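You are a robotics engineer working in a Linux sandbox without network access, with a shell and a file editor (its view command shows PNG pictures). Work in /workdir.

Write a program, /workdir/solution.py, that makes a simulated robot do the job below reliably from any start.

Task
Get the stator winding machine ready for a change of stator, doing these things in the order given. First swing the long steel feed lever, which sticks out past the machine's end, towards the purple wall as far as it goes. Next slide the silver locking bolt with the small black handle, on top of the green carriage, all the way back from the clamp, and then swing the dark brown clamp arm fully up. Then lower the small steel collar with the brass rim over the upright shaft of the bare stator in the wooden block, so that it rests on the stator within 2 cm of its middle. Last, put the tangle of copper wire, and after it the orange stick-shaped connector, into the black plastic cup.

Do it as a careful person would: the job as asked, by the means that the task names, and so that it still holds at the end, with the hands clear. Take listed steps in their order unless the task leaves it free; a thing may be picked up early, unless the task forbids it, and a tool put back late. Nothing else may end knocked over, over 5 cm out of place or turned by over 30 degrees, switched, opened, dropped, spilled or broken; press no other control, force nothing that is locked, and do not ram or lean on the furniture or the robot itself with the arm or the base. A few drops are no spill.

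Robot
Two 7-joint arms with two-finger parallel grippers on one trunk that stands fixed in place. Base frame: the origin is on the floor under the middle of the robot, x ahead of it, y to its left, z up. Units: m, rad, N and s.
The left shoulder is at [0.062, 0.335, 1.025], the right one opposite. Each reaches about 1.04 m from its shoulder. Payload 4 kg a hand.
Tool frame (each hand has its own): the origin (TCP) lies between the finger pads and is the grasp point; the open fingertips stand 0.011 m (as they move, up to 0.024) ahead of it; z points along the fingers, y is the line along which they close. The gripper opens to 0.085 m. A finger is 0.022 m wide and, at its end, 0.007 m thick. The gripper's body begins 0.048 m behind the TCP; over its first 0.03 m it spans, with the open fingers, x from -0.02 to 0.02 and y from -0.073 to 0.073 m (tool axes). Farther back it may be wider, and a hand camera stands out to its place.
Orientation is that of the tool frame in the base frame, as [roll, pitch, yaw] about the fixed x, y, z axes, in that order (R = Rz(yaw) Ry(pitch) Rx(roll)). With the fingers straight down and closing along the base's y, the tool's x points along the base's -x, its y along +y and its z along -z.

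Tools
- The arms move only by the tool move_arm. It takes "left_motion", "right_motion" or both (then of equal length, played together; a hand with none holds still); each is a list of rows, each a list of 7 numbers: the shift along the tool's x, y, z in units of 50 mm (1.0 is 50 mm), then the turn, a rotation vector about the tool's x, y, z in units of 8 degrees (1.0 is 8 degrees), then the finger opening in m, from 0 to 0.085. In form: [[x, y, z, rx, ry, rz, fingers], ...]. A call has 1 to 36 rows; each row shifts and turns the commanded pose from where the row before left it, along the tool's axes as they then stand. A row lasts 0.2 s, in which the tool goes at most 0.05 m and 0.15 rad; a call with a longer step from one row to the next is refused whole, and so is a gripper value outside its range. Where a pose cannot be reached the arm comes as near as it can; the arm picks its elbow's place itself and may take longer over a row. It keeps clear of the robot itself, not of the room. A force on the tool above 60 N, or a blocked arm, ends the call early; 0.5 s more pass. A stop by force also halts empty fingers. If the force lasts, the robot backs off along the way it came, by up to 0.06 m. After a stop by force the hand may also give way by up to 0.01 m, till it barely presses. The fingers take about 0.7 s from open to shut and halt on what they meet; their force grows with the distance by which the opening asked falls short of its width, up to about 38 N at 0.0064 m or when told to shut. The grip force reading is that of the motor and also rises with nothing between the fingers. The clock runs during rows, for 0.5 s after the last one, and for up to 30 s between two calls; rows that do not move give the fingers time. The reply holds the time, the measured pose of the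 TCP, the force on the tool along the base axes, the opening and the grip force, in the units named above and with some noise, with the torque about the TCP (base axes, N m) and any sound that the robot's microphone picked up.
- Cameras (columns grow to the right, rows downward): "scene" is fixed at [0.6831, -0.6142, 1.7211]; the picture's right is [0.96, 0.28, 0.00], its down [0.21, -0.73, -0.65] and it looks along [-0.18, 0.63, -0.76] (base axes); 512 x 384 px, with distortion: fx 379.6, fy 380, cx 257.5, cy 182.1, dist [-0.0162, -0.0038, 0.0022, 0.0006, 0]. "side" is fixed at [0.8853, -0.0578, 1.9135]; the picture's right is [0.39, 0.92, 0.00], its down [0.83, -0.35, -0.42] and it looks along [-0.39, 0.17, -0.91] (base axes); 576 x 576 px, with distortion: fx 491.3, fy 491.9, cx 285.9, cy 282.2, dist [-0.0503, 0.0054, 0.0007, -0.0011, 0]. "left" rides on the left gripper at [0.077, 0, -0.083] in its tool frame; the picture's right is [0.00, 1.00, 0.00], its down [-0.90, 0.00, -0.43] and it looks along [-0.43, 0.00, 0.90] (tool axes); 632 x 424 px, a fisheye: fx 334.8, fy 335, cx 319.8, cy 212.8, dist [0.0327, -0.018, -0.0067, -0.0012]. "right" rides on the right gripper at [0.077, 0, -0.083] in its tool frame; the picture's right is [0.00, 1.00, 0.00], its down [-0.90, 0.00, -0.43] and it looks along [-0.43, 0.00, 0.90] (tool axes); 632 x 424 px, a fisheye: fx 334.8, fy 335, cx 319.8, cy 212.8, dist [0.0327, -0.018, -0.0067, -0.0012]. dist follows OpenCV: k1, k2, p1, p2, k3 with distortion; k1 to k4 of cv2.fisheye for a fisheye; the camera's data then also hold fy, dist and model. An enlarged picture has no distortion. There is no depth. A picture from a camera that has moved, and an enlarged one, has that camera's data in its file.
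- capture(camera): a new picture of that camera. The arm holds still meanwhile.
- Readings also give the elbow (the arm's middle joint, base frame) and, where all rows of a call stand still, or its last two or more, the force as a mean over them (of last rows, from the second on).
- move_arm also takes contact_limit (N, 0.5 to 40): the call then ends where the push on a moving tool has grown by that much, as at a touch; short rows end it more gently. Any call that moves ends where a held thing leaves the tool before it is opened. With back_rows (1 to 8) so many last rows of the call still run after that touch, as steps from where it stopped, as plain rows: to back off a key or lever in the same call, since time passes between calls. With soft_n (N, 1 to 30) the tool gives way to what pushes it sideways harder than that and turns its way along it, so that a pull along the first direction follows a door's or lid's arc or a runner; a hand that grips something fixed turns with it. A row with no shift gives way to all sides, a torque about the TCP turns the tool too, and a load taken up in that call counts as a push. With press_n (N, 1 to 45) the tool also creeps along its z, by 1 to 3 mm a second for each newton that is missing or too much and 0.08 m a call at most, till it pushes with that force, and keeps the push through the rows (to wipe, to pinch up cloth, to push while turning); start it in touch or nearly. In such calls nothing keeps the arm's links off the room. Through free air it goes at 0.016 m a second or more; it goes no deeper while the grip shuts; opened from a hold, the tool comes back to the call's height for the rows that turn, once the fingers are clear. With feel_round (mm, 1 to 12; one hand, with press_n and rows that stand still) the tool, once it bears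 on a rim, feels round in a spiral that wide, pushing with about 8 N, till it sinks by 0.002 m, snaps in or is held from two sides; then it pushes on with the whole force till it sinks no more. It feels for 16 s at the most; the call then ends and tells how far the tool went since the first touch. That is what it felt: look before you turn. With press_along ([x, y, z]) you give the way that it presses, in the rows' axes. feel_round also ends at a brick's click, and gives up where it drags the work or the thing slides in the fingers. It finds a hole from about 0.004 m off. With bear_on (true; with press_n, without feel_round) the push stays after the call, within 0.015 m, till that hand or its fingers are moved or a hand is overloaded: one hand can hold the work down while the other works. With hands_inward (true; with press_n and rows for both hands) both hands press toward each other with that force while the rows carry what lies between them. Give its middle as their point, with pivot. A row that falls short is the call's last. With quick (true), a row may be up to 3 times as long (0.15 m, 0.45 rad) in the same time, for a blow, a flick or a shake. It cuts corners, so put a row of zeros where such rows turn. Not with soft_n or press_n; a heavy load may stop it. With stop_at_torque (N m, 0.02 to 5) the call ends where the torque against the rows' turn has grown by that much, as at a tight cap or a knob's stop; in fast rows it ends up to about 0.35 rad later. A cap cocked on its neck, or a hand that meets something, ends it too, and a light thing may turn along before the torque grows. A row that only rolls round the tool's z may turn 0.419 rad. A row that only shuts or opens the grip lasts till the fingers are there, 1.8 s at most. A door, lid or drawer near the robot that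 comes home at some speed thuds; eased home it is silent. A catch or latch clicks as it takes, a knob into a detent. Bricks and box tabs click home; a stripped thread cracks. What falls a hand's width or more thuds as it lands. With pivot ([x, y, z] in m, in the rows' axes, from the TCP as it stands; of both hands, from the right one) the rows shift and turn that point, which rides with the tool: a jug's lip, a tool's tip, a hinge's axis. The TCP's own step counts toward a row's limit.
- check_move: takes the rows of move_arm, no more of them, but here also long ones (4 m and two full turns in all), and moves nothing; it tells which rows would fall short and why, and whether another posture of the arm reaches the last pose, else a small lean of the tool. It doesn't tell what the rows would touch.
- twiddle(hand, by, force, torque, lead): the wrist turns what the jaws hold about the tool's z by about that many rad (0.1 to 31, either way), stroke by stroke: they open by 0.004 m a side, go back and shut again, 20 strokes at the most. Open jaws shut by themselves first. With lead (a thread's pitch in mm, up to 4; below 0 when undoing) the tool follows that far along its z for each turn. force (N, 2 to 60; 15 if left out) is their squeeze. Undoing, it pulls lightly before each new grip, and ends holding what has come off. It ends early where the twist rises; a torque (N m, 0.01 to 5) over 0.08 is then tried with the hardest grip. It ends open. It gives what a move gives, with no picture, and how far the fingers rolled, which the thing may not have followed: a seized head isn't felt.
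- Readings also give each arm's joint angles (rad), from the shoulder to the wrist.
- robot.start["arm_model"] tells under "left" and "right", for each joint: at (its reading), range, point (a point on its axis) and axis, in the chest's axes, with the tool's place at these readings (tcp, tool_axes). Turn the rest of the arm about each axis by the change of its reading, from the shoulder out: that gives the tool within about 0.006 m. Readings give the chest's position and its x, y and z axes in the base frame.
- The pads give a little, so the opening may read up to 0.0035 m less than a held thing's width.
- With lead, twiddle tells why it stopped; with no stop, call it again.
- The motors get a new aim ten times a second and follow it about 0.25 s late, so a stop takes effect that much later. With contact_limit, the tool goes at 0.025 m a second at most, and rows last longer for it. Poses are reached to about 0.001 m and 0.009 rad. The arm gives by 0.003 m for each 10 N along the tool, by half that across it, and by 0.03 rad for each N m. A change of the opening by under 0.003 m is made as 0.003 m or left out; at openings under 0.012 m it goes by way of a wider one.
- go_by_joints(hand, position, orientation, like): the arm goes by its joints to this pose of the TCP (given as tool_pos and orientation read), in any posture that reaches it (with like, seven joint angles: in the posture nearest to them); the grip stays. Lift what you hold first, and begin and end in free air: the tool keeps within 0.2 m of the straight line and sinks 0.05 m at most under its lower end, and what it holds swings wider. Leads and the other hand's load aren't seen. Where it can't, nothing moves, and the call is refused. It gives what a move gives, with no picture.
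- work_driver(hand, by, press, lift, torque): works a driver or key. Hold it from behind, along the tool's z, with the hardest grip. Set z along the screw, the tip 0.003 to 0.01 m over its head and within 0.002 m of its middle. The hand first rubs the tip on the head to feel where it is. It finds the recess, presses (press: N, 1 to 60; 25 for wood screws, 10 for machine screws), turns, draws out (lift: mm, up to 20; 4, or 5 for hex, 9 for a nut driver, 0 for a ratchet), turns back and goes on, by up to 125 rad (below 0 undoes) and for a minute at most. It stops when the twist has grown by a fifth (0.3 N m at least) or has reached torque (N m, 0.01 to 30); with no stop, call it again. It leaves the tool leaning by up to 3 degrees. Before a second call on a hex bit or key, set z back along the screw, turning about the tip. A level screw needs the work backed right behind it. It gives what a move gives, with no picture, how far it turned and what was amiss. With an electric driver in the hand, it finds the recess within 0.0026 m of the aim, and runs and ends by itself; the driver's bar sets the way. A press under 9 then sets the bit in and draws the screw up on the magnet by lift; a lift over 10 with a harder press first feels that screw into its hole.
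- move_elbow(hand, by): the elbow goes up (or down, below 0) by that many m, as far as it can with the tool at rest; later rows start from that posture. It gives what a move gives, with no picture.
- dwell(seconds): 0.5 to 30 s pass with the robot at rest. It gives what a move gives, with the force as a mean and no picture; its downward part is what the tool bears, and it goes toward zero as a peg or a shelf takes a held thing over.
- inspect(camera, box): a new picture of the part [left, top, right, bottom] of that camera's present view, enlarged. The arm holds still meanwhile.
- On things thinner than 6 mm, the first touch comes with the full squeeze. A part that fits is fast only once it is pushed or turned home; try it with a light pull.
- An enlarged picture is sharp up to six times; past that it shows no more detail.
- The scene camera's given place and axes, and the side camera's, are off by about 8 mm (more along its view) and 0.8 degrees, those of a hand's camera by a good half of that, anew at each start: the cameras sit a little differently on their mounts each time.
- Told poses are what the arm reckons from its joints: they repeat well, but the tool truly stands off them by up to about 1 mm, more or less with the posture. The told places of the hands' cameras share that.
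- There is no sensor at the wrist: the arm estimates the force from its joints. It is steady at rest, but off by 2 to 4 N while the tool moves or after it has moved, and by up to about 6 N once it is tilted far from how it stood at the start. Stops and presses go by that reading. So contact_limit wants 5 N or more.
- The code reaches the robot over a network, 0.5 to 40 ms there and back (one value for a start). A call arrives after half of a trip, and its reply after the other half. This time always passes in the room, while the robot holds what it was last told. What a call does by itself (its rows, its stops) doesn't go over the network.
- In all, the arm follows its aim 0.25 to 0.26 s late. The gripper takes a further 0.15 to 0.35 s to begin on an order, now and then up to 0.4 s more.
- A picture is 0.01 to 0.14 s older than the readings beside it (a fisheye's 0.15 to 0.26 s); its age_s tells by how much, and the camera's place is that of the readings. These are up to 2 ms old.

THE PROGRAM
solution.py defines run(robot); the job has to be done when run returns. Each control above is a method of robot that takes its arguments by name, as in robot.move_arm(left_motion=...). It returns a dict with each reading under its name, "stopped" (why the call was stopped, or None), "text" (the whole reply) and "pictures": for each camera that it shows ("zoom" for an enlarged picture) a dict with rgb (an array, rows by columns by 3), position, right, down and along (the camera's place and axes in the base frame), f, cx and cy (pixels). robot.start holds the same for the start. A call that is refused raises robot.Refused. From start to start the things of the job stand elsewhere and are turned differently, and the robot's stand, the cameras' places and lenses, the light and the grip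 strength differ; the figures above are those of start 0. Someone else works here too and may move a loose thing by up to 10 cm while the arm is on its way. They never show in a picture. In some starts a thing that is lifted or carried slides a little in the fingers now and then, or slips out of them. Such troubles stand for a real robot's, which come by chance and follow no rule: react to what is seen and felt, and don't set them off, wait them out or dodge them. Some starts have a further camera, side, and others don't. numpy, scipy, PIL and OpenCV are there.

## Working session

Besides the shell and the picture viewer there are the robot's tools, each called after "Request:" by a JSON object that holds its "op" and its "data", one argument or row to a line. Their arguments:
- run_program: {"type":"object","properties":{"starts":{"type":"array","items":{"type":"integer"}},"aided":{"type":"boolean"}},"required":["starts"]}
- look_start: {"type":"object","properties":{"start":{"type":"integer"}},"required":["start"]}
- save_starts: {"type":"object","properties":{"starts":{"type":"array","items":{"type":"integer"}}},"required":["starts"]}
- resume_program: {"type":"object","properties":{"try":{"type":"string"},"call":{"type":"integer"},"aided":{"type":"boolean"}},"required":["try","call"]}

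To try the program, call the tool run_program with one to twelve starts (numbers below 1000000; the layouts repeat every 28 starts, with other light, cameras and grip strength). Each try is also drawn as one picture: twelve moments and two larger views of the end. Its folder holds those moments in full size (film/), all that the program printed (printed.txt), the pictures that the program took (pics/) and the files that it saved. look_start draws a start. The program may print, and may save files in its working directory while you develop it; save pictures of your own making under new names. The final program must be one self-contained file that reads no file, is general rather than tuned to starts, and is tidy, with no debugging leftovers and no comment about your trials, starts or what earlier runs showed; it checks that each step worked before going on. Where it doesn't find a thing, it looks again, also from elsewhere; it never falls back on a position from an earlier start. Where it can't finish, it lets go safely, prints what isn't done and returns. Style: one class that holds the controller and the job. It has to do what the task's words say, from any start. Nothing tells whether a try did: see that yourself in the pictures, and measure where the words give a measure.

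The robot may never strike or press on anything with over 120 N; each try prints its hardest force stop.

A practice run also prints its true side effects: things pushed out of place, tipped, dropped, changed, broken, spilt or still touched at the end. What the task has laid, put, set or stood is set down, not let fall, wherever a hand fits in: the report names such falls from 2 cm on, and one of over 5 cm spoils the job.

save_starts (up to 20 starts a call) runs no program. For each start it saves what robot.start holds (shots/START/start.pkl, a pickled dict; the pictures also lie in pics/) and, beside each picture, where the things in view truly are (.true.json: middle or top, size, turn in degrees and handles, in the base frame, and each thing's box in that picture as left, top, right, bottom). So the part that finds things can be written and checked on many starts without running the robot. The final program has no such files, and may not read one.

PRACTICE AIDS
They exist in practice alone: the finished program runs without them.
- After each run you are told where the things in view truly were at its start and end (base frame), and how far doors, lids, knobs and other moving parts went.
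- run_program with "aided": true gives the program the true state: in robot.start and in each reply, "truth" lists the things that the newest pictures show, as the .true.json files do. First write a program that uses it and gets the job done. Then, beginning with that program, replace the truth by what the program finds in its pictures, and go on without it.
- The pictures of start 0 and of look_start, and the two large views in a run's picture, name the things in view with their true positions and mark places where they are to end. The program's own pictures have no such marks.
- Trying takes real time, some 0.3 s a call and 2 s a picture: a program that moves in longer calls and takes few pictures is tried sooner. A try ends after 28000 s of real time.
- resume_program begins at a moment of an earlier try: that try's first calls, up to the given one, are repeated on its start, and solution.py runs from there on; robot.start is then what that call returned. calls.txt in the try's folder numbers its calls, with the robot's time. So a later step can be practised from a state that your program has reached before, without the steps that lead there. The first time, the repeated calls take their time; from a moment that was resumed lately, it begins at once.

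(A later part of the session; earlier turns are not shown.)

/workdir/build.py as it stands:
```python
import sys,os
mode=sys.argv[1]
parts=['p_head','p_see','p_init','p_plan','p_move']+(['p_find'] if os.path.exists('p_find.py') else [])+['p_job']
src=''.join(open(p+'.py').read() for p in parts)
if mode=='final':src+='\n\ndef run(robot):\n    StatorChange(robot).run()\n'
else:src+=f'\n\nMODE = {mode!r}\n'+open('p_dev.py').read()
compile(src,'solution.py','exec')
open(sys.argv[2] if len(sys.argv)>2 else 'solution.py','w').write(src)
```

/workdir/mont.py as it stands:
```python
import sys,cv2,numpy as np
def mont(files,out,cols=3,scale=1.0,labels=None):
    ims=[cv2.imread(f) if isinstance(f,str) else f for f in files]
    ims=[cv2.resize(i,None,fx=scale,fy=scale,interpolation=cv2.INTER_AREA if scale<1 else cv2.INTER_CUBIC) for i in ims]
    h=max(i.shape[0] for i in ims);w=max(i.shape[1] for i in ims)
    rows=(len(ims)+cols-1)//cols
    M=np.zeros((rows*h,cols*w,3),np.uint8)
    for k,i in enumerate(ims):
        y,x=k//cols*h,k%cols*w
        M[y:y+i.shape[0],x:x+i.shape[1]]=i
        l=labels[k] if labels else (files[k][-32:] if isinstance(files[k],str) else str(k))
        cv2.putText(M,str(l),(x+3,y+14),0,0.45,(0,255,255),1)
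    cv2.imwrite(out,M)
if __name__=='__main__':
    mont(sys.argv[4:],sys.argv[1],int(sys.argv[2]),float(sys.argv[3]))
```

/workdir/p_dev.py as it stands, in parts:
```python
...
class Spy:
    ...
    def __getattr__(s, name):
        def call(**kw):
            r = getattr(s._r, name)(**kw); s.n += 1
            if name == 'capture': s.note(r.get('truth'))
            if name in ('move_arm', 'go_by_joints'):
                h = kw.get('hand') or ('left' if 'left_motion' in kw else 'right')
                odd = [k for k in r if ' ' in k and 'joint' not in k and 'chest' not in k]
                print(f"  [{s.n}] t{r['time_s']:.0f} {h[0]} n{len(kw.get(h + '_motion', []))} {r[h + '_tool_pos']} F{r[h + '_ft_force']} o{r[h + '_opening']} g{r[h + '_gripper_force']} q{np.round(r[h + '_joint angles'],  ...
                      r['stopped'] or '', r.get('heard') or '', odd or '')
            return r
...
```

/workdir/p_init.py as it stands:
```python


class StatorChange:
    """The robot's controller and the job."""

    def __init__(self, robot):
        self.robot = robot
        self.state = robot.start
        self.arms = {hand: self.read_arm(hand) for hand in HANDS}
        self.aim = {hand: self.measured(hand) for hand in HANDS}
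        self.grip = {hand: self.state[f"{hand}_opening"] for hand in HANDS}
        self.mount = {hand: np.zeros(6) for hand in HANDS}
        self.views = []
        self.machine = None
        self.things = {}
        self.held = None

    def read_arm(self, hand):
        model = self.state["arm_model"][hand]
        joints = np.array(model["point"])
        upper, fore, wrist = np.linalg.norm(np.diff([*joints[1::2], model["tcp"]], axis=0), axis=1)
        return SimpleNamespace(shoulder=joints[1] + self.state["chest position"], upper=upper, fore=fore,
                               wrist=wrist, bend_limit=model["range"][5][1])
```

Request:
{"op": "run_program", "data": {
  "starts": [2],
  "aided": true
}}

```text
start 2: the program ran to its end; ended at 0 s after 1 calls; force stops 0; side effects: none; picture: runs/008_start2/film.png
truly, at the start (base frame, m): feed lever middle [0.6, -0.178, 0.932], turned to 56.0 degrees (shut 0.0, open 56.0); clamp locking bolt middle [0.876, 0.159, 1.04], slid to 0.055 (shut 0.0, open 0.055); shaft clamp middle [0.914, 0.208, 1.025], turned to -0.0 degrees (shut 0.0, open 115.0); shaft spacer collar middle [0.733, 0.096, 0.865], turned -45.0 degrees; bare stator middle [0.581, 0.001, 0.981], turned -45.0 degrees; copper wire wad middle [0.722, 0.213, 0.855], turned -45.0 degrees; canopy black top [0.669, 0.124, 0.854], turned -45.0 degrees; orange lead connector middle [0.609, -0.167, 0.856], turned -45.0 degrees; wooden stator stand middle [0.581, 0.001, 0.9], turned 45.0 degrees
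truly, at the end (base frame, m): feed lever middle [0.6, -0.178, 0.932], turned to 56.0 degrees (shut 0.0, open 56.0); clamp locking bolt middle [0.876, 0.159, 1.04], slid to 0.055 (shut 0.0, open 0.055); shaft clamp middle [0.914, 0.208, 1.025], turned to -0.0 degrees (shut 0.0, open 115.0); shaft spacer collar middle [0.733, 0.096, 0.865], turned -45.0 degrees; bare stator middle [0.581, 0.001, 0.981], turned -45.0 degrees; copper wire wad middle [0.722, 0.213, 0.855], turned -45.0 degrees; canopy black top [0.669, 0.124, 0.854], turned -45.0 degrees; orange lead connector middle [0.609, -0.167, 0.856], turned -45.0 degrees; wooden stator stand middle [0.581, 0.001, 0.9], turned 45.0 degrees
truly, parts that move: feed lever turns from 0 (shut) to 56 (open) degrees: 56 at the start, 56 to 56 on the way, 56 at the end; clamp locking bolt slides from 0 (shut) to 55 (open) mm: 55 at the start, 55 to 55 on the way, 55 at the end; shaft clamp turns from 0 (shut) to 115 (open) degrees: -0 at the start, -0 to -0 on the way, -0 at the end
Traceback (most recent call last):
  File "solution.py", line 738, in run
    job.run()
    ~~~~~~~^^
  File "solution.py", line 662, in run
    self.survey()
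    ~~~~~~~~~~~^^
  File "solution.py", line 497, in survey
    self.move(hand, [self.rest_pose(hand)])
    ~~~~~~~~~^^^^^^^^^^^^^^^^^^^^^^^^^^^^^^
  File "solution.py", line 420, in move
    self.state = self.robot.move_arm(**{f"{hand}_motion": part.tolist()}, **options)
                 ~~~~~~~~~~~~~~~~~~~^^^^^^^^^^^^^^^^^^^^^^^^^^^^^^^^^^^^^^^^^^^^^^^^
  File "solution.py", line 692, in call
    r = getattr(s._r, name)(**kw); s.n += 1
Refused: 0.0853 is not a number from 0 to 0.085

cpu 0.0035337380000000085
```

```bash
cd /workdir && sed -i 's/self.grip = {hand: self.state\[f"{hand}_opening"\] for hand in HANDS}/self.grip = dict.fromkeys(HANDS, FULL_OPEN)/' p_init.py && python3 build.py aided
```

```text
(no output)
```

Request:
{"op": "run_program", "data": {
  "starts": [2],
  "aided": true
}}

```text
start 2: the program ran to its end; ended at 249 s after 173 calls; force stops 0; side effects: none; picture: runs/009_start2/film.png
truly, at the start (base frame, m): feed lever middle [0.6, -0.178, 0.932], turned to 56.0 degrees (shut 0.0, open 56.0); clamp locking bolt middle [0.876, 0.159, 1.04], slid to 0.055 (shut 0.0, open 0.055); shaft clamp middle [0.914, 0.208, 1.025], turned to -0.0 degrees (shut 0.0, open 115.0); shaft spacer collar middle [0.733, 0.096, 0.865], turned -45.0 degrees; bare stator middle [0.581, 0.001, 0.981], turned -45.0 degrees; copper wire wad middle [0.722, 0.213, 0.855], turned -45.0 degrees; canopy black top [0.669, 0.124, 0.854], turned -45.0 degrees; orange lead connector middle [0.609, -0.167, 0.856], turned -45.0 degrees; wooden stator stand middle [0.581, 0.001, 0.9], turned 45.0 degrees
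truly, at the end (base frame, m): feed lever middle [0.673, -0.264, 0.932], turned to -0.0 degrees (shut 0.0, open 56.0); clamp locking bolt middle [0.788, 0.071, 1.04], slid to 0.0 (shut 0.0, open 0.055); shaft clamp middle [0.865, 0.158, 1.025], turned to -0.0 degrees (shut 0.0, open 115.0); shaft spacer collar middle [0.581, 0.001, 0.993], turned -53.0 degrees; bare stator middle [0.581, 0.001, 0.981], turned -45.0 degrees; copper wire wad middle [0.658, 0.136, 0.859], turned -69.0 degrees; canopy black top [0.66, 0.129, 0.854], turned -41.0 degrees; orange lead connector middle [0.663, 0.128, 0.871], turned -39.0 degrees
truly, parts that move: feed lever turns from 0 (shut) to 56 (open) degrees: 56 at the start, -0 to 56 on the way, -0 at the end; clamp locking bolt slides from 0 (shut) to 55 (open) mm: 55 at the start, -0 to 55 on the way, 0 at the end; shaft clamp turns from 0 (shut) to 115 (open) degrees: -0 at the start, -0 to -0 on the way, -0 at the end; stator slide slides from 0 (shut) to 70 (open) mm: 70 at the start, -0 to 70 on the way, -0 at the end; winding flyer turns from 0 (shut) to 360 (open) degrees: 0 at the start, 0 to 0 on the way, 0 at the end
 o0.0308 g0.0 q[2.8, -0.9, 1.9, 1.3, 0.8, 1.1, 0.2]   
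  [144] snap 38 left ['put_in_cup:wire', 'run', 'run']
plan connector right [ 0.5982 -0.1765  0.8778  0.3485  0.2626  0.6458] 0.007 0.028
  [145] t211 l n14 [0.4035, 0.3845, 1.2453] F[0.1, -0.3, -0.8] o0.0308 g0.0 q[1.2, -0.9, 0.7, 1.8, 0.5, 1.2, 0.2]   
  [146] t212 r n3 [0.4037, -0.3854, 1.2439] F[0.5, 2.1, -2.8] o0.0276 g0.1 q[0.6, -0.5, 0.9, 1.8, -0.3, 1.1, 1.0]   ['left_mean force', 'right_mean force']
  [147] t215 r n12 [0.5988, -0.1765, 0.9578] F[1.1, 1.9, -1.3] o0.0276 g0.1 q[0.8, 0.5, 0.9, 1.7, -0.9, 0.9, 1.2]   
  [149] snap 39 right ['take:connector', 'put_in_cup:connector', 'run']
  [150] t218 r n2 [0.5977, -0.1768, 0.9082] F[-0.4, 1.0, -0.8] o0.0276 g0.0 q[0.7, 0.6, 0.8, 1.8, -1.0, 0.8, 1.3]   
  [152] snap 40 right ['take:connector', 'put_in_cup:connector', 'run']
  [153] t220 r n2 [0.5977, -0.1764, 0.8769] F[0.1, 0.2, -0.2] o0.0276 g0.0 q[0.7, 0.6, 0.8, 1.8, -1.1, 0.7, 1.4]   
  [155] snap 41 right ['take:connector', 'put_in_cup:connector', 'run']
  [156] t223 r n3 [0.5978, -0.176, 0.8773] F[0.1, 0.3, -0.2] o0.0127 g44.4 q[0.7, 0.6, 0.8, 1.8, -1.1, 0.7, 1.4]   ['left_mean force', 'right_mean force']
  [157] t224 r n3 [0.5978, -0.1761, 0.8773] F[0.1, 0.3, -0.2] o0.0127 g43.8 q[0.7, 0.6, 0.8, 1.8, -1.1, 0.7, 1.4]   ['left_mean force', 'right_mean force']
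  [159] snap 42 right ['take:connector', 'put_in_cup:connector', 'run']
  [160] t228 r n7 [0.5977, -0.1758, 0.9583] F[-0.2, 0.3, -2.0] o0.0127 g43.5 q[0.8, 0.5, 0.9, 1.7, -0.9, 0.9, 1.2]   
  [162] snap 43 right ['take:connector', 'put_in_cup:connector', 'run']
drop [0.6491 0.1239 0.9023 0.3761 0.0576 0.9984] 0.006246219578732808
  [163] t234 r n19 [0.6488, 0.1239, 0.973] F[-0.8, 1.3, -0.7] o0.0127 g44.0 q[1.0, 1.0, 1.0, 0.8, -0.7, 1.3, 0.6]   
  [165] snap 44 right ['put_in_cup:connector', 'run', 'run']
  [166] t238 r n3 [0.6485, 0.1242, 0.9029] F[-0.5, 2.0, 1.2] o0.0127 g43.7 q[1.1, 1.1, 0.9, 0.9, -0.7, 1.1, 0.6]   
  [168] snap 45 right ['put_in_cup:connector', 'run', 'run']
  [169] t241 r n3 [0.6485, 0.1242, 0.9024] F[0.4, 2.0, 0.5] o0.0228 g0.1 q[1.1, 1.1, 0.9, 0.9, -0.7, 1.1, 0.6]   ['left_mean force', 'right_mean force']
  [170] t242 r n3 [0.6489, 0.1231, 0.9708] F[-0.7, 0.8, -0.4] o0.0228 g0.0 q[1.0, 1.0, 1.0, 0.8, -0.7, 1.2, 0.6]   
  [172] snap 46 right ['put_in_cup:connector', 'run', 'run']
  [173] t249 r n22 [0.4021, -0.3853, 1.2439] F[0.8, 1.3, -3.0] o0.0228 g0.0 q[1.2, -0.9, 0.7, 1.8, 0.4, 1.1, 0.2]   
cpu 3.4405764039999998
```

```bash
cd /workdir && sed -i "s/odd = \[k for k in r if ' ' in k and 'joint' not in k and 'chest' not in k\]/odd = [k for k in r if ' ' in k and 'joint' not in k and 'chest' not in k and 'mean force' not in k]/" p_dev.py; sed "s/\['left_mean force', 'right_mean force'\]//" runs/009_start2/printed.txt | sed -n '25,135p' | cut -c1-230
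```

```text
  [37] snap 11 right ['look', 'survey', 'run']
  [38] t63 r n17 [0.4687, -0.2274, 1.0098] F[1.4, 0.9, 0.0] o0.0853 g0.1 q[0.6, 0.3, 0.5, 1.6, -0.2, 1.2, 0.2]   
  [39] t65 r n3 [0.4687, -0.2271, 1.0099] F[1.4, 0.7, -0.5] o0.0603 g0.0 q[0.6, 0.3, 0.5, 1.6, -0.2, 1.2, 0.2]   
  [41] snap 12 right ['work_handle', 'swing_lever', 'run']
  [42] t69 r n2 [0.4694, -0.2279, 0.9407] F[-0.2, 0.1, 1.2] o0.0603 g0.0 q[0.6, 0.4, 0.5, 1.8, -0.2, 1.0, 0.3]   
  [43] t71 r n3 [0.4695, -0.2279, 0.9405] F[0.0, -0.1, 0.8] o0.0304 g0.2 q[0.6, 0.4, 0.5, 1.8, -0.2, 1.0, 0.3]   
  [44] t82 r n15 [0.6452, -0.4007, 0.9379] F[-3.8, 1.0, 0.9] o0.0308 g1.5 q[-0.0, 0.8, 0.3, 1.1, -0.2, 1.4, 1.6] stopped in row 15 (right hand): the force on the tool changed by as much as was asked; the commanded pose now lies on
lever end 208.68407732164192
  [45] t83 r n1 [0.6452, -0.4007, 0.9379] F[-3.7, 0.9, 0.7] o0.0308 g1.6 q[-0.0, 0.8, 0.3, 1.1, -0.2, 1.4, 1.6]   
  [46] t85 r n3 [0.6468, -0.4009, 0.9377] F[-0.6, 0.4, 0.3] o0.0608 g0.1 q[0.0, 0.8, 0.3, 1.1, -0.2, 1.3, 1.6]   
  [47] t86 r n3 [0.6464, -0.4009, 1.0173] F[-0.2, 0.9, -0.3] o0.0603 g0.1 q[-0.0, 0.7, 0.3, 0.9, -0.2, 1.6, 1.5]   
  [49] snap 13 right ['swing_lever', 'run', 'run']
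  [50] t90 r n13 [0.5475, -0.1952, 1.0489] F[-0.1, 1.7, -2.7] o0.0608 g0.0 q[0.6, 0.1, 0.3, 2.0, -0.2, 0.4, 0.2]   
  [52] snap 14 right ['look', 'swing_lever', 'run']
  [53] t94 r n9 [0.4039, -0.3851, 1.2439] F[0.6, 1.5, -2.8] o0.0608 g0.1 q[0.6, -0.5, 0.9, 1.8, -0.3, 1.1, 1.0]   
  [54] t98 l n16 [0.7709, 0.1258, 1.1007] F[-1.1, -0.5, 1.7] o0.0853 g0.2 q[2.8, -0.7, 2.5, 1.3, -0.4, 0.5, 1.0]   
  [55] t100 l n3 [0.771, 0.1269, 1.1001] F[0.1, -1.9, 2.6] o0.0349 g0.0 q[2.8, -0.7, 2.5, 1.3, -0.4, 0.5, 1.0]   
  [57] snap 15 left ['work_handle', 'slide_bolt', 'run']
  [58] t104 l n2 [0.7991, 0.0974, 1.0726] F[1.3, -2.7, 3.5] o0.0349 g0.2 q[2.9, -0.8, 2.5, 1.2, -0.3, 0.5, 1.0]   
  [59] t105 l n3 [0.7991, 0.0974, 1.0726] F[1.5, -2.5, 3.6] o0.0176 g0.0 q[2.9, -0.8, 2.5, 1.2, -0.3, 0.5, 1.0]   
  [60] t108 l n2 [0.7555, 0.0547, 1.0737] F[6.3, 4.0, 0.6] o0.0183 g3.0 q[2.9, -0.7, 2.5, 1.4, -0.4, 0.4, 0.9]  click 
bolt end [0.1727 0.1196 0.2237]
  [61] t109 l n1 [0.7575, 0.0579, 1.0749] F[-0.7, -1.6, 2.0] o0.0176 g0.2 q[2.9, -0.7, 2.5, 1.4, -0.4, 0.4, 0.9]   
  [62] t111 l n3 [0.7581, 0.0581, 1.074] F[0.5, -1.7, 2.2] o0.0349 g0.1 q[2.9, -0.7, 2.5, 1.4, -0.4, 0.4, 0.9]   
  [63] t112 l n2 [0.7232, 0.0927, 1.1089] F[-1.3, -1.9, 3.1] o0.0349 g0.0 q[2.8, -0.6, 2.4, 1.5, -0.4, 0.4, 0.9]   
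  [65] snap 16 left ['slide_bolt', 'run', 'run']
  [66] t116 l n11 [0.8123, 0.234, 1.0259] F[1.1, -3.1, 4.2] o0.0349 g0.0 q[2.3, -1.5, 1.7, 1.5, -0.6, 0.2, 1.3]   
  [67] t117 l n3 [0.8123, 0.234, 1.025] F[2.0, -2.9, 2.7] o0.0295 g0.1 q[2.3, -1.5, 1.7, 1.5, -0.6, 0.2, 1.3]   
  [69] snap 17 left ['work_handle', 'raise_clamp', 'run']
  [70] t121 l n2 [0.8549, 0.1903, 1.0244] F[-0.4, -2.1, 1.5] o0.0295 g0.0 q[2.4, -1.5, 1.7, 1.4, -0.6, 0.2, 1.2]   
  [71] t122 l n3 [0.8546, 0.1902, 1.0241] F[-0.2, -2.1, 1.3] o0.0176 g0.2 q[2.4, -1.5, 1.7, 1.4, -0.6, 0.2, 1.2]   
  [72] t128 l n19 [0.7958, 0.1321, 1.0507] F[1.6, -3.6, 2.1] o0.0176 g0.1 q[2.4, -1.5, 1.6, 1.6, 0.2, -0.1, 2.0]   
clamp end 137.02573988179157
  [73] t128 l n2 [0.8014, 0.1384, 1.0585] F[-0.3, -3.1, 1.9] o0.0176 g0.0 q[2.4, -1.5, 1.6, 1.6, 0.1, -0.1, 1.9]   
  [74] t130 l n3 [0.8014, 0.1385, 1.0585] F[-0.3, -3.1, 1.5] o0.0295 g0.1 q[2.4, -1.5, 1.6, 1.6, 0.1, -0.1, 1.9]   
  [75] t131 l n2 [0.7586, 0.1802, 1.0581] F[1.8, -4.8, 2.4] o0.0295 g0.0 q[2.3, -1.5, 1.6, 1.8, 0.1, -0.1, 1.9]   
  [77] snap 18 left ['raise_clamp', 'run', 'run']
  [78] t135 l n10 [0.7052, 0.2032, 1.1352] F[-0.8, -1.6, 1.2] o0.0295 g0.1 q[2.4, -0.9, 1.9, 1.2, 0.1, 0.9, 1.9]   
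  [80] snap 19 left ['look', 'run', 'run']
  [81] t140 l n19 [0.685, 0.1401, 1.151] F[1.2, -0.8, 3.0] o0.0295 g0.1 q[3.0, -0.3, 2.7, 1.7, 0.2, 0.3, -0.1]   
  [83] snap 20 left ['look', 'run', 'run']
plan collar left [ 0.7275  0.098   0.8885  0.41   -0.1492 -0.3491] 0.0055014311206333525 0.036000000000000004
  [84] t144 l n3 [0.6845, 0.1412, 1.151] F[0.0, -0.3, 1.8] o0.0356 g0.0 q[3.0, -0.3, 2.7, 1.7, 0.2, 0.3, -0.1]   
  [85] t146 l n8 [0.6958, 0.1101, 0.96] F[-0.1, -3.2, 1.9] o0.0356 g0.1 q[3.0, -0.7, 2.4, 1.4, 0.7, 0.8, -0.4]   
  [87] snap 21 left ['take:collar', 'fit_collar', 'run']
  [88] t148 l n2 [0.716, 0.1025, 0.9166] F[0.5, -1.0, 1.0] o0.0356 g0.0 q[3.0, -0.8, 2.4, 1.3, 0.8, 0.8, -0.5]   
  [90] snap 22 left ['take:collar', 'fit_collar', 'run']
  [91] t151 l n2 [0.7268, 0.0984, 0.8878] F[-0.6, -2.1, 3.7] o0.0356 g0.0 q[3.1, -0.9, 2.4, 1.3, 0.8, 0.8, -0.5]   
  [93] snap 23 left ['take:collar', 'fit_collar', 'run']
  [94] t154 l n3 [0.7267, 0.0984, 0.8882] F[-0.5, -1.6, 3.7] o0.0232 g43.9 q[3.1, -0.9, 2.4, 1.3, 0.8, 0.8, -0.5]   
  [95] t155 l n3 [0.7267, 0.0984, 0.8882] F[-0.5, -1.6, 3.8] o0.0232 g43.8 q[3.1, -0.9, 2.4, 1.3, 0.8, 0.8, -0.5]   
  [97] snap 24 left ['take:collar', 'fit_collar', 'run']
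  [98] t158 l n7 [0.6953, 0.1097, 0.9607] F[-0.2, -1.5, 1.0] o0.0232 g43.6 q[3.0, -0.8, 2.3, 1.4, 0.8, 0.9, -0.5]   
  [100] snap 25 left ['take:collar', 'fit_collar', 'run']
seat [ 0.5752  0.0045  1.0172  0.3705 -0.2203 -0.5265] 0.007
  [101] t163 l n14 [0.5403, 0.0246, 1.1122] F[-1.2, -1.5, 0.0] o0.0232 g43.5 q[3.0, -0.5, 2.1, 1.4, 0.6, 1.1, -0.4]   
  [103] snap 26 left ['fit_collar', 'run', 'run']
  [104] t164 l n1 [0.5586, 0.0139, 1.1123] F[0.1, -1.8, 1.1] o0.0232 g43.7 q[3.0, -0.5, 2.1, 1.3, 0.6, 1.2, -0.4]   
  [106] snap 27 left ['fit_collar', 'run', 'run']
  [107] t166 l n1 [0.5743, 0.005, 1.1126] F[-0.8, -0.8, 0.9] o0.0232 g44.0 q[3.1, -0.6, 2.0, 1.3, 0.7, 1.2, -0.5]   
  [108] t167 l n1 [0.5757, 0.0044, 1.0967] F[-0.5, -0.8, 1.9] o0.0232 g43.6 q[3.1, -0.6, 2.0, 1.3, 0.7, 1.2, -0.5]   
  [110] snap 28 left ['fit_collar', 'run', 'run']
  [111] t172 l n3 [0.575, 0.0045, 1.0165] F[-1.4, -1.1, 4.3] o0.0232 g44.2 q[3.0, -0.7, 2.0, 1.5, 0.8, 1.0, -0.6]   
left above seat [-0.0002  0.     -0.0007]
  [113] snap 29 left ['fit_collar', 'run', 'run']
  [114] t175 l n3 [0.5751, 0.0045, 1.0147] F[-1.2, 1.7, 2.1] o0.0452 g0.1 q[3.0, -0.7, 2.0, 1.5, 0.8, 1.0, -0.6]   
  [115] t176 l n3 [0.5746, 0.0054, 1.1048] F[0.5, -0.4, 0.4] o0.0452 g0.1 q[3.1, -0.6, 2.0, 1.3, 0.7, 1.2, -0.5]   
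  [117] snap 30 left ['fit_collar', 'run', 'run']
plan wire left [ 0.7168  0.2139  0.8775  0.3438 -0.0606 -0.1745] 0.0002483859358792702 0.036000000000000004
  [118] t179 l n3 [0.5748, 0.0049, 1.1049] F[0.1, 0.1, 0.6] o0.0364 g0.0 q[3.1, -0.6, 2.0, 1.3, 0.7, 1.2, -0.5]   
  [119] t182 l n12 [0.717, 0.2134, 0.9574] F[1.2, -0.7, 2.5] o0.0364 g0.0 q[2.8, -0.8, 2.2, 1.3, 0.8, 1.1, -0.5]   
  [121] snap 31 left ['take:wire', 'put_in_cup:wire', 'run']
  [122] t184 l n2 [0.7173, 0.214, 0.9092] F[0.9, 1.2, 2.6] o0.0364 g0.1 q[2.8, -0.9, 2.2, 1.3, 0.9, 0.9, -0.5]   
  [124] snap 32 left ['take:wire', 'put_in_cup:wire', 'run']
  [125] t187 l n2 [0.7168, 0.2139, 0.8802] F[-2.0, -0.1, 6.6] o0.0364 g0.4 q[2.8, -0.9, 2.2, 1.4, 0.9, 0.9, -0.6]   
  [127] snap 33 left ['take:wire', 'put_in_cup:wire', 'run']
  [128] t190 l n3 [0.7171, 0.2145, 0.881] F[-1.6, 1.7, 7.3] o0.0211 g43.4 q[2.8, -0.9, 2.3, 1.4, 0.9, 0.9, -0.6]   
  [129] t191 l n3 [0.7173, 0.2142, 0.881] F[-1.2, 1.4, 7.1] o0.0211 g43.9 q[2.8, -0.9, 2.3, 1.4, 0.9, 0.9, -0.6]   
  [131] snap 34 left ['take:wire', 'put_in_cup:wire', 'run']
  [132] t194 l n6 [0.7159, 0.2137, 0.9546] F[0.9, -0.5, 2.4] o0.0211 g44.2 q[2.8, -0.8, 2.2, 1.3, 0.8, 1.0, -0.5]   
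  [134] snap 35 left ['take:wire', 'put_in_cup:wire', 'run']
drop [ 0.6575  0.1332  0.8875  0.2093 -0.2843 -0.9514] 0.007
  [135] t198 l n13 [0.6573, 0.1339, 0.9577] F[-2.1, 0.1, 1.1] o0.0211 g44.1 q[2.7, -0.9, 1.9, 1.3, 0.8, 1.1, 0.2]   
  [137] snap 36 left ['put_in_cup:wire', 'run', 'run']
  [138] t203 l n3 [0.6582, 0.1333, 0.8876] F[-1.5, 0.4, 1.3] o0.0211 g43.5 q[2.8, -1.0, 2.0, 1.4, 0.9, 1.0, 0.1]   
  [140] snap 37 left ['put_in_cup:wire', 'run', 'run']
  [141] t205 l n3 [0.6581, 0.1332, 0.8871] F[-1.4, -0.1, 1.7] o0.0308 g0.1 q[2.8, -1.0, 2.0, 1.4, 0.9, 1.0, 0.1]   
  [142] t206 l n3 [0.6571, 0.1333, 0.9571] F[-1.9, 0.4, 1.4] o0.0308 g0.0 q[2.8, -0.9, 1.9, 1.3, 0.8, 1.1, 0.2]   
  [144] snap 38 left ['put_in_cup:wire', 'run', 'run']
plan connector right [ 0.5982 -0.1765  0.8778  0.3485  0.2626  0.6458] 0.007 0.028
  [145] t211 l n14 [0.4035, 0.3845, 1.2453] F[0.1, -0.3, -0.8] o0.0308 g0.0 q[1.2, -0.9, 0.7, 1.8, 0.5, 1.2, 0.2]   
  [146] t212 r n3 [0.4037, -0.3854, 1.2439] F[0.5, 2.1, -2.8] o0.0276 g0.1 q[0.6, -0.5, 0.9, 1.8, -0.3, 1.1, 1.0]   
  [147] t215 r n12 [0.5988, -0.1765, 0.9578] F[1.1, 1.9, -1.3] o0.0276 g0.1 q[0.8, 0.5, 0.9, 1.7, -0.9, 0.9, 1.2]   
  [149] snap 39 right ['take:connector', 'put_in_cup:connector', 'run']
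  [150] t218 r n2 [0.5977, -0.1768, 0.9082] F[-0.4, 1.0, -0.8] o0.0276 g0.0 q[0.7, 0.6, 0.8, 1.8, -1.0, 0.8, 1.3]   
  [152] snap 40 right ['take:connector', 'put_in_cup:connector', 'run']
  [153] t220 r n2 [0.5977, -0.1764, 0.8769] F[0.1, 0.2, -0.2] o0.0276 g0.0 q[0.7, 0.6, 0.8, 1.8, -1.1, 0.7, 1.4]   
  [155] snap 41 right ['take:connector', 'put_in_cup:connector', 'run']
  [156] t223 r n3 [0.5978, -0.176, 0.8773] F[0.1, 0.3, -0.2] o0.0127 g44.4 q[0.7, 0.6, 0.8, 1.8, -1.1, 0.7, 1.4]   
  [157] t224 r n3 [0.5978, -0.1761, 0.8773] F[0.1, 0.3, -0.2] o0.0127 g43.8 q[0.7, 0.6, 0.8, 1.8, -1.1, 0.7, 1.4]   
  [159] snap 42 right ['take:connector', 'put_in_cup:connector', 'run']
  [160] t228 r n7 [0.5977, -0.1758, 0.9583] F[-0.2, 0.3, -2.0] o0.0127 g43.5 q[0.8, 0.5, 0.9, 1.7, -0.9, 0.9, 1.2]   
  [162] snap 43 right ['take:connector', 'put_in_cup:connector', 'run']
drop [0.6491 0.1239 0.9023 0.3761 0.0576 0.9984] 0.006246219578732808
  [163] t234 r n19 [0.6488, 0.1239, 0.973] F[-0.8, 1.3, -0.7] o0.0127 g44.0 q[1.0, 1.0, 1.0, 0.8, -0.7, 1.3, 0.6]   
  [165] snap 44 right ['put_in_cup:connector', 'run', 'run']
  [166] t238 r n3 [0.6485, 0.1242, 0.9029] F[-0.5, 2.0, 1.2] o0.0127 g43.7 q[1.1, 1.1, 0.9, 0.9, -0.7, 1.1, 0.6]   
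  [168] snap 45 right ['put_in_cup:connector', 'run', 'run']
  [169] t241 r n3 [0.6485, 0.1242, 0.9024] F[0.4, 2.0, 0.5] o0.0228 g0.1 q[1.1, 1.1, 0.9, 0.9, -0.7, 1.1, 0.6]   
  [170] t242 r n3 [0.6489, 0.1231, 0.9708] F[-0.7, 0.8, -0.4] o0.0228 g0.0 q[1.0, 1.0, 1.0, 0.8, -0.7, 1.2, 0.6]   
  [172] snap 46 right ['put_in_cup:connector', 'run', 'run']
```

```bash
cd /workdir && cut -c1-170 runs/007_start0/printed.txt | head -24; ls runs/009_start2/pics/*.png | sed -n '20,24p'; python3 - <<'E'
import glob
from mont import mont
F=sorted(f for f in glob.glob('runs/009_start2/pics/*.png') if '/000_' not in f)
mont([F[k] for k in (16,17,18,19)],'v/a.png',2,0.8)
E
```

```text
go left [0.7456 0.2441 1.08  ] err [ 0.2 -1.1 -0.2] 0.008 F [0.6, 4.3, 1.8] open 0.0296 0.0 None None t 98.6 q [-0.911, 1.105, -1.356, 1.616, -0.185, 0.176, 1.333] []
go left [0.7732 0.2717 1.025 ] err [-0.3  1.2  1. ] 0.007 F [0.6, 3.0, 1.5] open 0.0296 0.2 None None t 101.7 q [-0.937, 1.534, -1.48, 1.562, -0.532, 0.192, 0.991] []
go left [0.8178 0.2271 1.025 ] err [ 0.2 -0.   0.2] 0.005 F [0.2, 4.1, 0.9] open 0.0296 0.0 None None t 106.0 q [-0.787, 1.541, -1.491, 1.44, -0.529, 0.15, 0.988] []
go left [0.8178 0.2271 1.025 ] err [ 0.   0.1 -0.3] 0.005 F [0.6, 4.3, 2.3] open 0.0175 0.0 None None t 108.3 q [-0.787, 1.552, -1.499, 1.442, -0.524, 0.15, 0.997] []
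5 err uvz [ 0.2  0.6 -0.8] F [3.3 2.2 1.2] None None [-0.789, 1.546, -1.504, 1.445, -0.496, 0.145, 1.025]
10 err uvz [ 1.7  0.6 -2.9] F [ 5.5  2.1 -5.1] None None [-0.789, 1.536, -1.501, 1.442, -0.469, 0.148, 1.051]
15 err uvz [ 3.2  0.3 -5.8] F [  6.3   1.5 -10. ] None None [-0.789, 1.529, -1.499, 1.443, -0.443, 0.145, 1.077]
20 err uvz [ 6.8  1.1 -7.3] F [ 10.4   0.9 -11.3] None None [-0.791, 1.532, -1.511, 1.449, -0.414, 0.127, 1.11]
25 err uvz [ 8.4  1.1 -9.8] F [ 11.    0.2 -16.5] None None [-0.791, 1.529, -1.513, 1.45, -0.384, 0.126, 1.14]
30 err uvz [ 10.3   1.1 -12.5] F [ 13.9  -1.7 -18. ] None None [-0.792, 1.539, -1.525, 1.459, -0.353, 0.112, 1.176]
35 err uvz [-3.  -0.9  3.1] F [1.9 0.8 1.8] None None [-0.789, 1.515, -1.539, 1.477, -0.328, 0.113, 1.199]
40 err uvz [0.2 0.9 0.2] F [2.5 1.5 2.4] None None [-0.792, 1.518, -1.546, 1.491, -0.298, 0.091, 1.23]
50 err uvz [ 0.7  0.4 -0.4] F [4.5 2.3 1.5] None None [-0.794, 1.515, -1.559, 1.513, -0.241, 0.066, 1.29]
60 err uvz [-0.1  0.1 -0.3] F [4.1 2.7 1.3] None None [-0.794, 1.515, -1.569, 1.539, -0.18, 0.035, 1.347]
70 err uvz [ 1.   1.1 -0.8] F [3.2 2.5 0.6] None None [-0.796, 1.51, -1.571, 1.56, -0.117, 0.021, 1.405]
80 err uvz [ 1.   0.8 -0.4] F [4.7 3.5 1.3] None None [-0.796, 1.511, -1.576, 1.587, -0.052, -0.007, 1.464]
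90 err uvz [ 1.2  0.7 -0.8] F [3.7 2.7 3.1] None None [-0.796, 1.506, -1.573, 1.613, 0.01, -0.035, 1.518]
100 err uvz [-0.4  0.4 -1.4] F [4.  2.  2.3] None None [-0.794, 1.515, -1.573, 1.644, 0.082, -0.07, 1.581]
110 err uvz [-0.   0.4 -1.1] F [1.3 1.9 0.2] None None [-0.792, 1.508, -1.56, 1.663, 0.145, -0.087, 1.634]
115 err uvz [ 0.   0.3 -0.8] F [4.1 2.3 1.3] None None [-0.791, 1.517, -1.56, 1.674, 0.183, -0.098, 1.665]
120 err uvz [1.  0.9 0.2] F [6.5 1.8 2.2] None None [-0.792, 1.518, -1.555, 1.684, 0.22, -0.112, 1.695]
125 err uvz [4.3 1.1 1.8] F [9.3 1.3 7.3] None None [-0.791, 1.513, -1.546, 1.693, 0.25, -0.131, 1.719]
130 err uvz [7.2 0.9 4.2] F [13.2 -2.1 11.1] None None [-0.791, 1.513, -1.541, 1.7, 0.284, -0.145, 1.749]
go left [0.719  0.2175 1.0571] err [-0.1 -0.8  0.3] 0.004 F [1.0, 4.3, 2.1] open 0.0183 0.1 None None t 130.7 q [-0.941, 1.511, -1.56, 1.812, 0.3, -0.089, 1.731] []
runs/009_start2/pics/071_left.png
runs/009_start2/pics/081_left.png
runs/009_start2/pics/086_left.png
runs/009_start2/pics/095_left.png
runs/009_start2/pics/099_left.png
```

View /workdir/v/a.png

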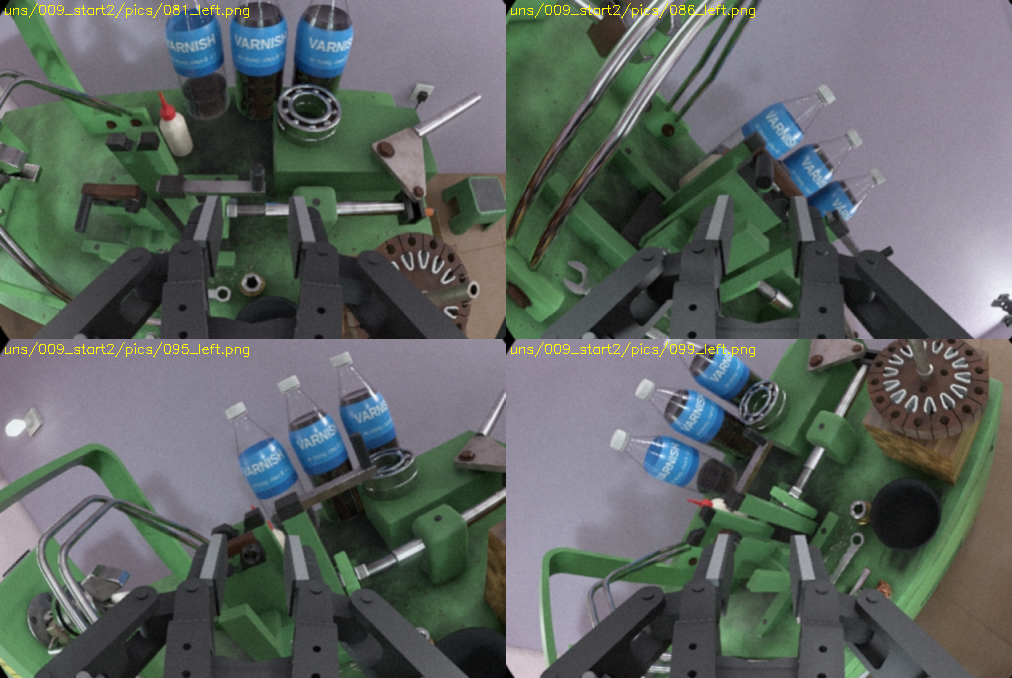

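```bash
cd /workdir && cat > data.py <<'E'
import pickle,glob,cv2,numpy as np,sys
from types import SimpleNamespace
np.set_printoptions(suppress=True,precision=4,linewidth=200)
def load(run,rgb=True):
    d=glob.glob(f'runs/{run}*')[0];m=pickle.load(open(d+'/meta.pkl','rb'))
    F=sorted((f for f in glob.glob(d+'/pics/*.png') if '/000_' not in f),key=lambda f:int(f.split('/')[-1].split('_')[0]))
    V=[]
    for v,f in zip(m['views'],F):
        v=SimpleNamespace(**v,file=f,features=None,maps=None)
        if rgb:v.rgb=cv2.imread(f)[...,::-1].copy()
        v.T={t['name']:t for t in v.truth or []};V.append(v)
    return V,m['start']
def story(run):
    V,_=load(run,False);last={}
    for k,v in enumerate(V):
        for n,t in v.T.items():
            p=np.array(t.get('centre',t.get('top')))
            if n in last and np.linalg.norm(p-last[n][0])>0.0015 and n!='canopy black':print(k,v.call,v.tag[:2],n,'(seen %d)'%last[n][1],np.round((p-last[n][0])*1000),p,t.get('yaw'),t.get('tilt'))
            last[n]=p,k
if __name__=='__main__':story(sys.argv[1])
E
python3 data.py 009; python3 - <<'E'
from data import *
from mont import mont
V,_=load('009')
mont([V[k].file for k in (21,23,24,26,28,29,31,33,46)],'v/a.png',3,0.7)
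E
```

```text
3 12 ['look', 'survey'] sealed varnish bottle (seen 2) [71. 71.  0.] [ 0.96  -0.139  0.985] -126.0 0
12 41 ['work_handle', 'swing_lever'] sealed varnish bottle (seen 11) [-71. -71.   0.] [ 0.889 -0.21   0.985] -117.0 0
13 49 ['swing_lever', 'run'] feed lever (seen 12) [ 73. -86.   0.] [ 0.673 -0.264  0.932] None None
13 49 ['swing_lever', 'run'] clamp locking bolt (seen 12) [-49. -49.   0.] [0.827 0.11  1.04 ] None None
13 49 ['swing_lever', 'run'] shaft clamp (seen 12) [-49. -50.   0.] [0.865 0.158 1.025] None None
13 49 ['swing_lever', 'run'] sealed varnish bottle (seen 12) [71. 71.  0.] [ 0.96  -0.139  0.985] -126.0 0
14 52 ['look', 'swing_lever'] stator slide (seen 8) [-50. -49.   0.] [0.852 0.092 0.912] None None
16 65 ['slide_bolt', 'run'] clamp locking bolt (seen 15) [-39. -39.   0.] [0.788 0.071 1.04 ] None None
22 90 ['take:collar', 'fit_collar'] open ball bearing (seen 21) [ 0.  0. 20.] [ 0.834 -0.116  0.948] -25.0 0
25 100 ['take:collar', 'fit_collar'] shaft spacer collar (seen 24) [-31.  11.  73.] [0.702 0.107 0.938] -43.0 1
25 100 ['take:collar', 'fit_collar'] fan canopy (seen 24) [-9.  5.  0.] [0.66  0.129 0.87 ] -41.0 0
25 100 ['take:collar', 'fit_collar'] open ball bearing (seen 24) [  0.   0. -20.] [ 0.834 -0.116  0.928] -45.0 0
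26 103 ['fit_collar', 'run'] shaft spacer collar (seen 25) [-156.  -86.  152.] [0.546 0.021 1.09 ] -53.0 0
26 103 ['fit_collar', 'run'] sealed varnish bottle (seen 25) [-71. -71.   0.] [ 0.889 -0.21   0.985] -117.0 0
27 106 ['fit_collar', 'run'] shaft spacer collar (seen 26) [ 18. -10.  -1.] [0.564 0.011 1.089] -54.0 0
28 110 ['fit_collar', 'run'] shaft spacer collar (seen 27) [ 17. -10. -15.] [0.581 0.001 1.074] -53.0 0
28 110 ['fit_collar', 'run'] sealed varnish bottle (seen 27) [71. 71.  0.] [ 0.96  -0.139  0.985] -126.0 0
29 113 ['fit_collar', 'run'] shaft spacer collar (seen 28) [  0.   0. -81.] [0.581 0.001 0.993] -53.0 0
32 124 ['take:wire', 'put_in_cup:wire'] open ball bearing (seen 31) [ 0.  0. 20.] [ 0.834 -0.116  0.948] -25.0 0
34 131 ['take:wire', 'put_in_cup:wire'] copper wire wad (seen 33) [-6.  1.  2.] [0.716 0.214 0.857] -24.0 6
35 134 ['take:wire', 'put_in_cup:wire'] copper wire wad (seen 34) [-2.  0. 73.] [0.714 0.214 0.93 ] -24.0 6
35 134 ['take:wire', 'put_in_cup:wire'] open ball bearing (seen 34) [  0.   0. -20.] [ 0.834 -0.116  0.928] -45.0 0
36 137 ['put_in_cup:wire', 'run'] copper wire wad (seen 35) [-58. -78.   3.] [0.656 0.136 0.933] -69.0 6
37 140 ['put_in_cup:wire', 'run'] copper wire wad (seen 36) [  1.  -1. -70.] [0.657 0.135 0.863] -68.0 7
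37 140 ['put_in_cup:wire', 'run'] open ball bearing (seen 36) [ 0.  0. 20.] [ 0.834 -0.116  0.948] -25.0 0
38 144 ['put_in_cup:wire', 'run'] copper wire wad (seen 37) [ 1.  1. -4.] [0.658 0.136 0.859] -69.0 0
38 144 ['put_in_cup:wire', 'run'] open ball bearing (seen 37) [  0.   0. -20.] [ 0.834 -0.116  0.928] -45.0 0
40 152 ['take:connector', 'put_in_cup:connector'] open ball bearing (seen 39) [ 0.  0. 20.] [ 0.834 -0.116  0.948] -25.0 0
43 162 ['take:connector', 'put_in_cup:connector'] orange lead connector (seen 42) [ 0.  0. 81.] [ 0.609 -0.168  0.937] -54.0 90
43 162 ['take:connector', 'put_in_cup:connector'] open ball bearing (seen 42) [  0.   0. -20.] [ 0.834 -0.116  0.928] -45.0 0
44 165 ['put_in_cup:connector', 'run'] orange lead connector (seen 43) [ 50. 296.  14.] [0.659 0.128 0.951] -50.0 80
45 168 ['put_in_cup:connector', 'run'] orange lead connector (seen 44) [  0.   0. -71.] [0.659 0.128 0.88 ] -50.0 80
45 168 ['put_in_cup:connector', 'run'] open ball bearing (seen 44) [ 0.  0. 20.] [ 0.834 -0.116  0.948] -25.0 0
46 172 ['put_in_cup:connector', 'run'] orange lead connector (seen 45) [ 4.  0. -9.] [0.663 0.128 0.871] -39.0 90
46 172 ['put_in_cup:connector', 'run'] open ball bearing (seen 45) [  0.   0. -20.] [ 0.834 -0.116  0.928] -45.0 0
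```

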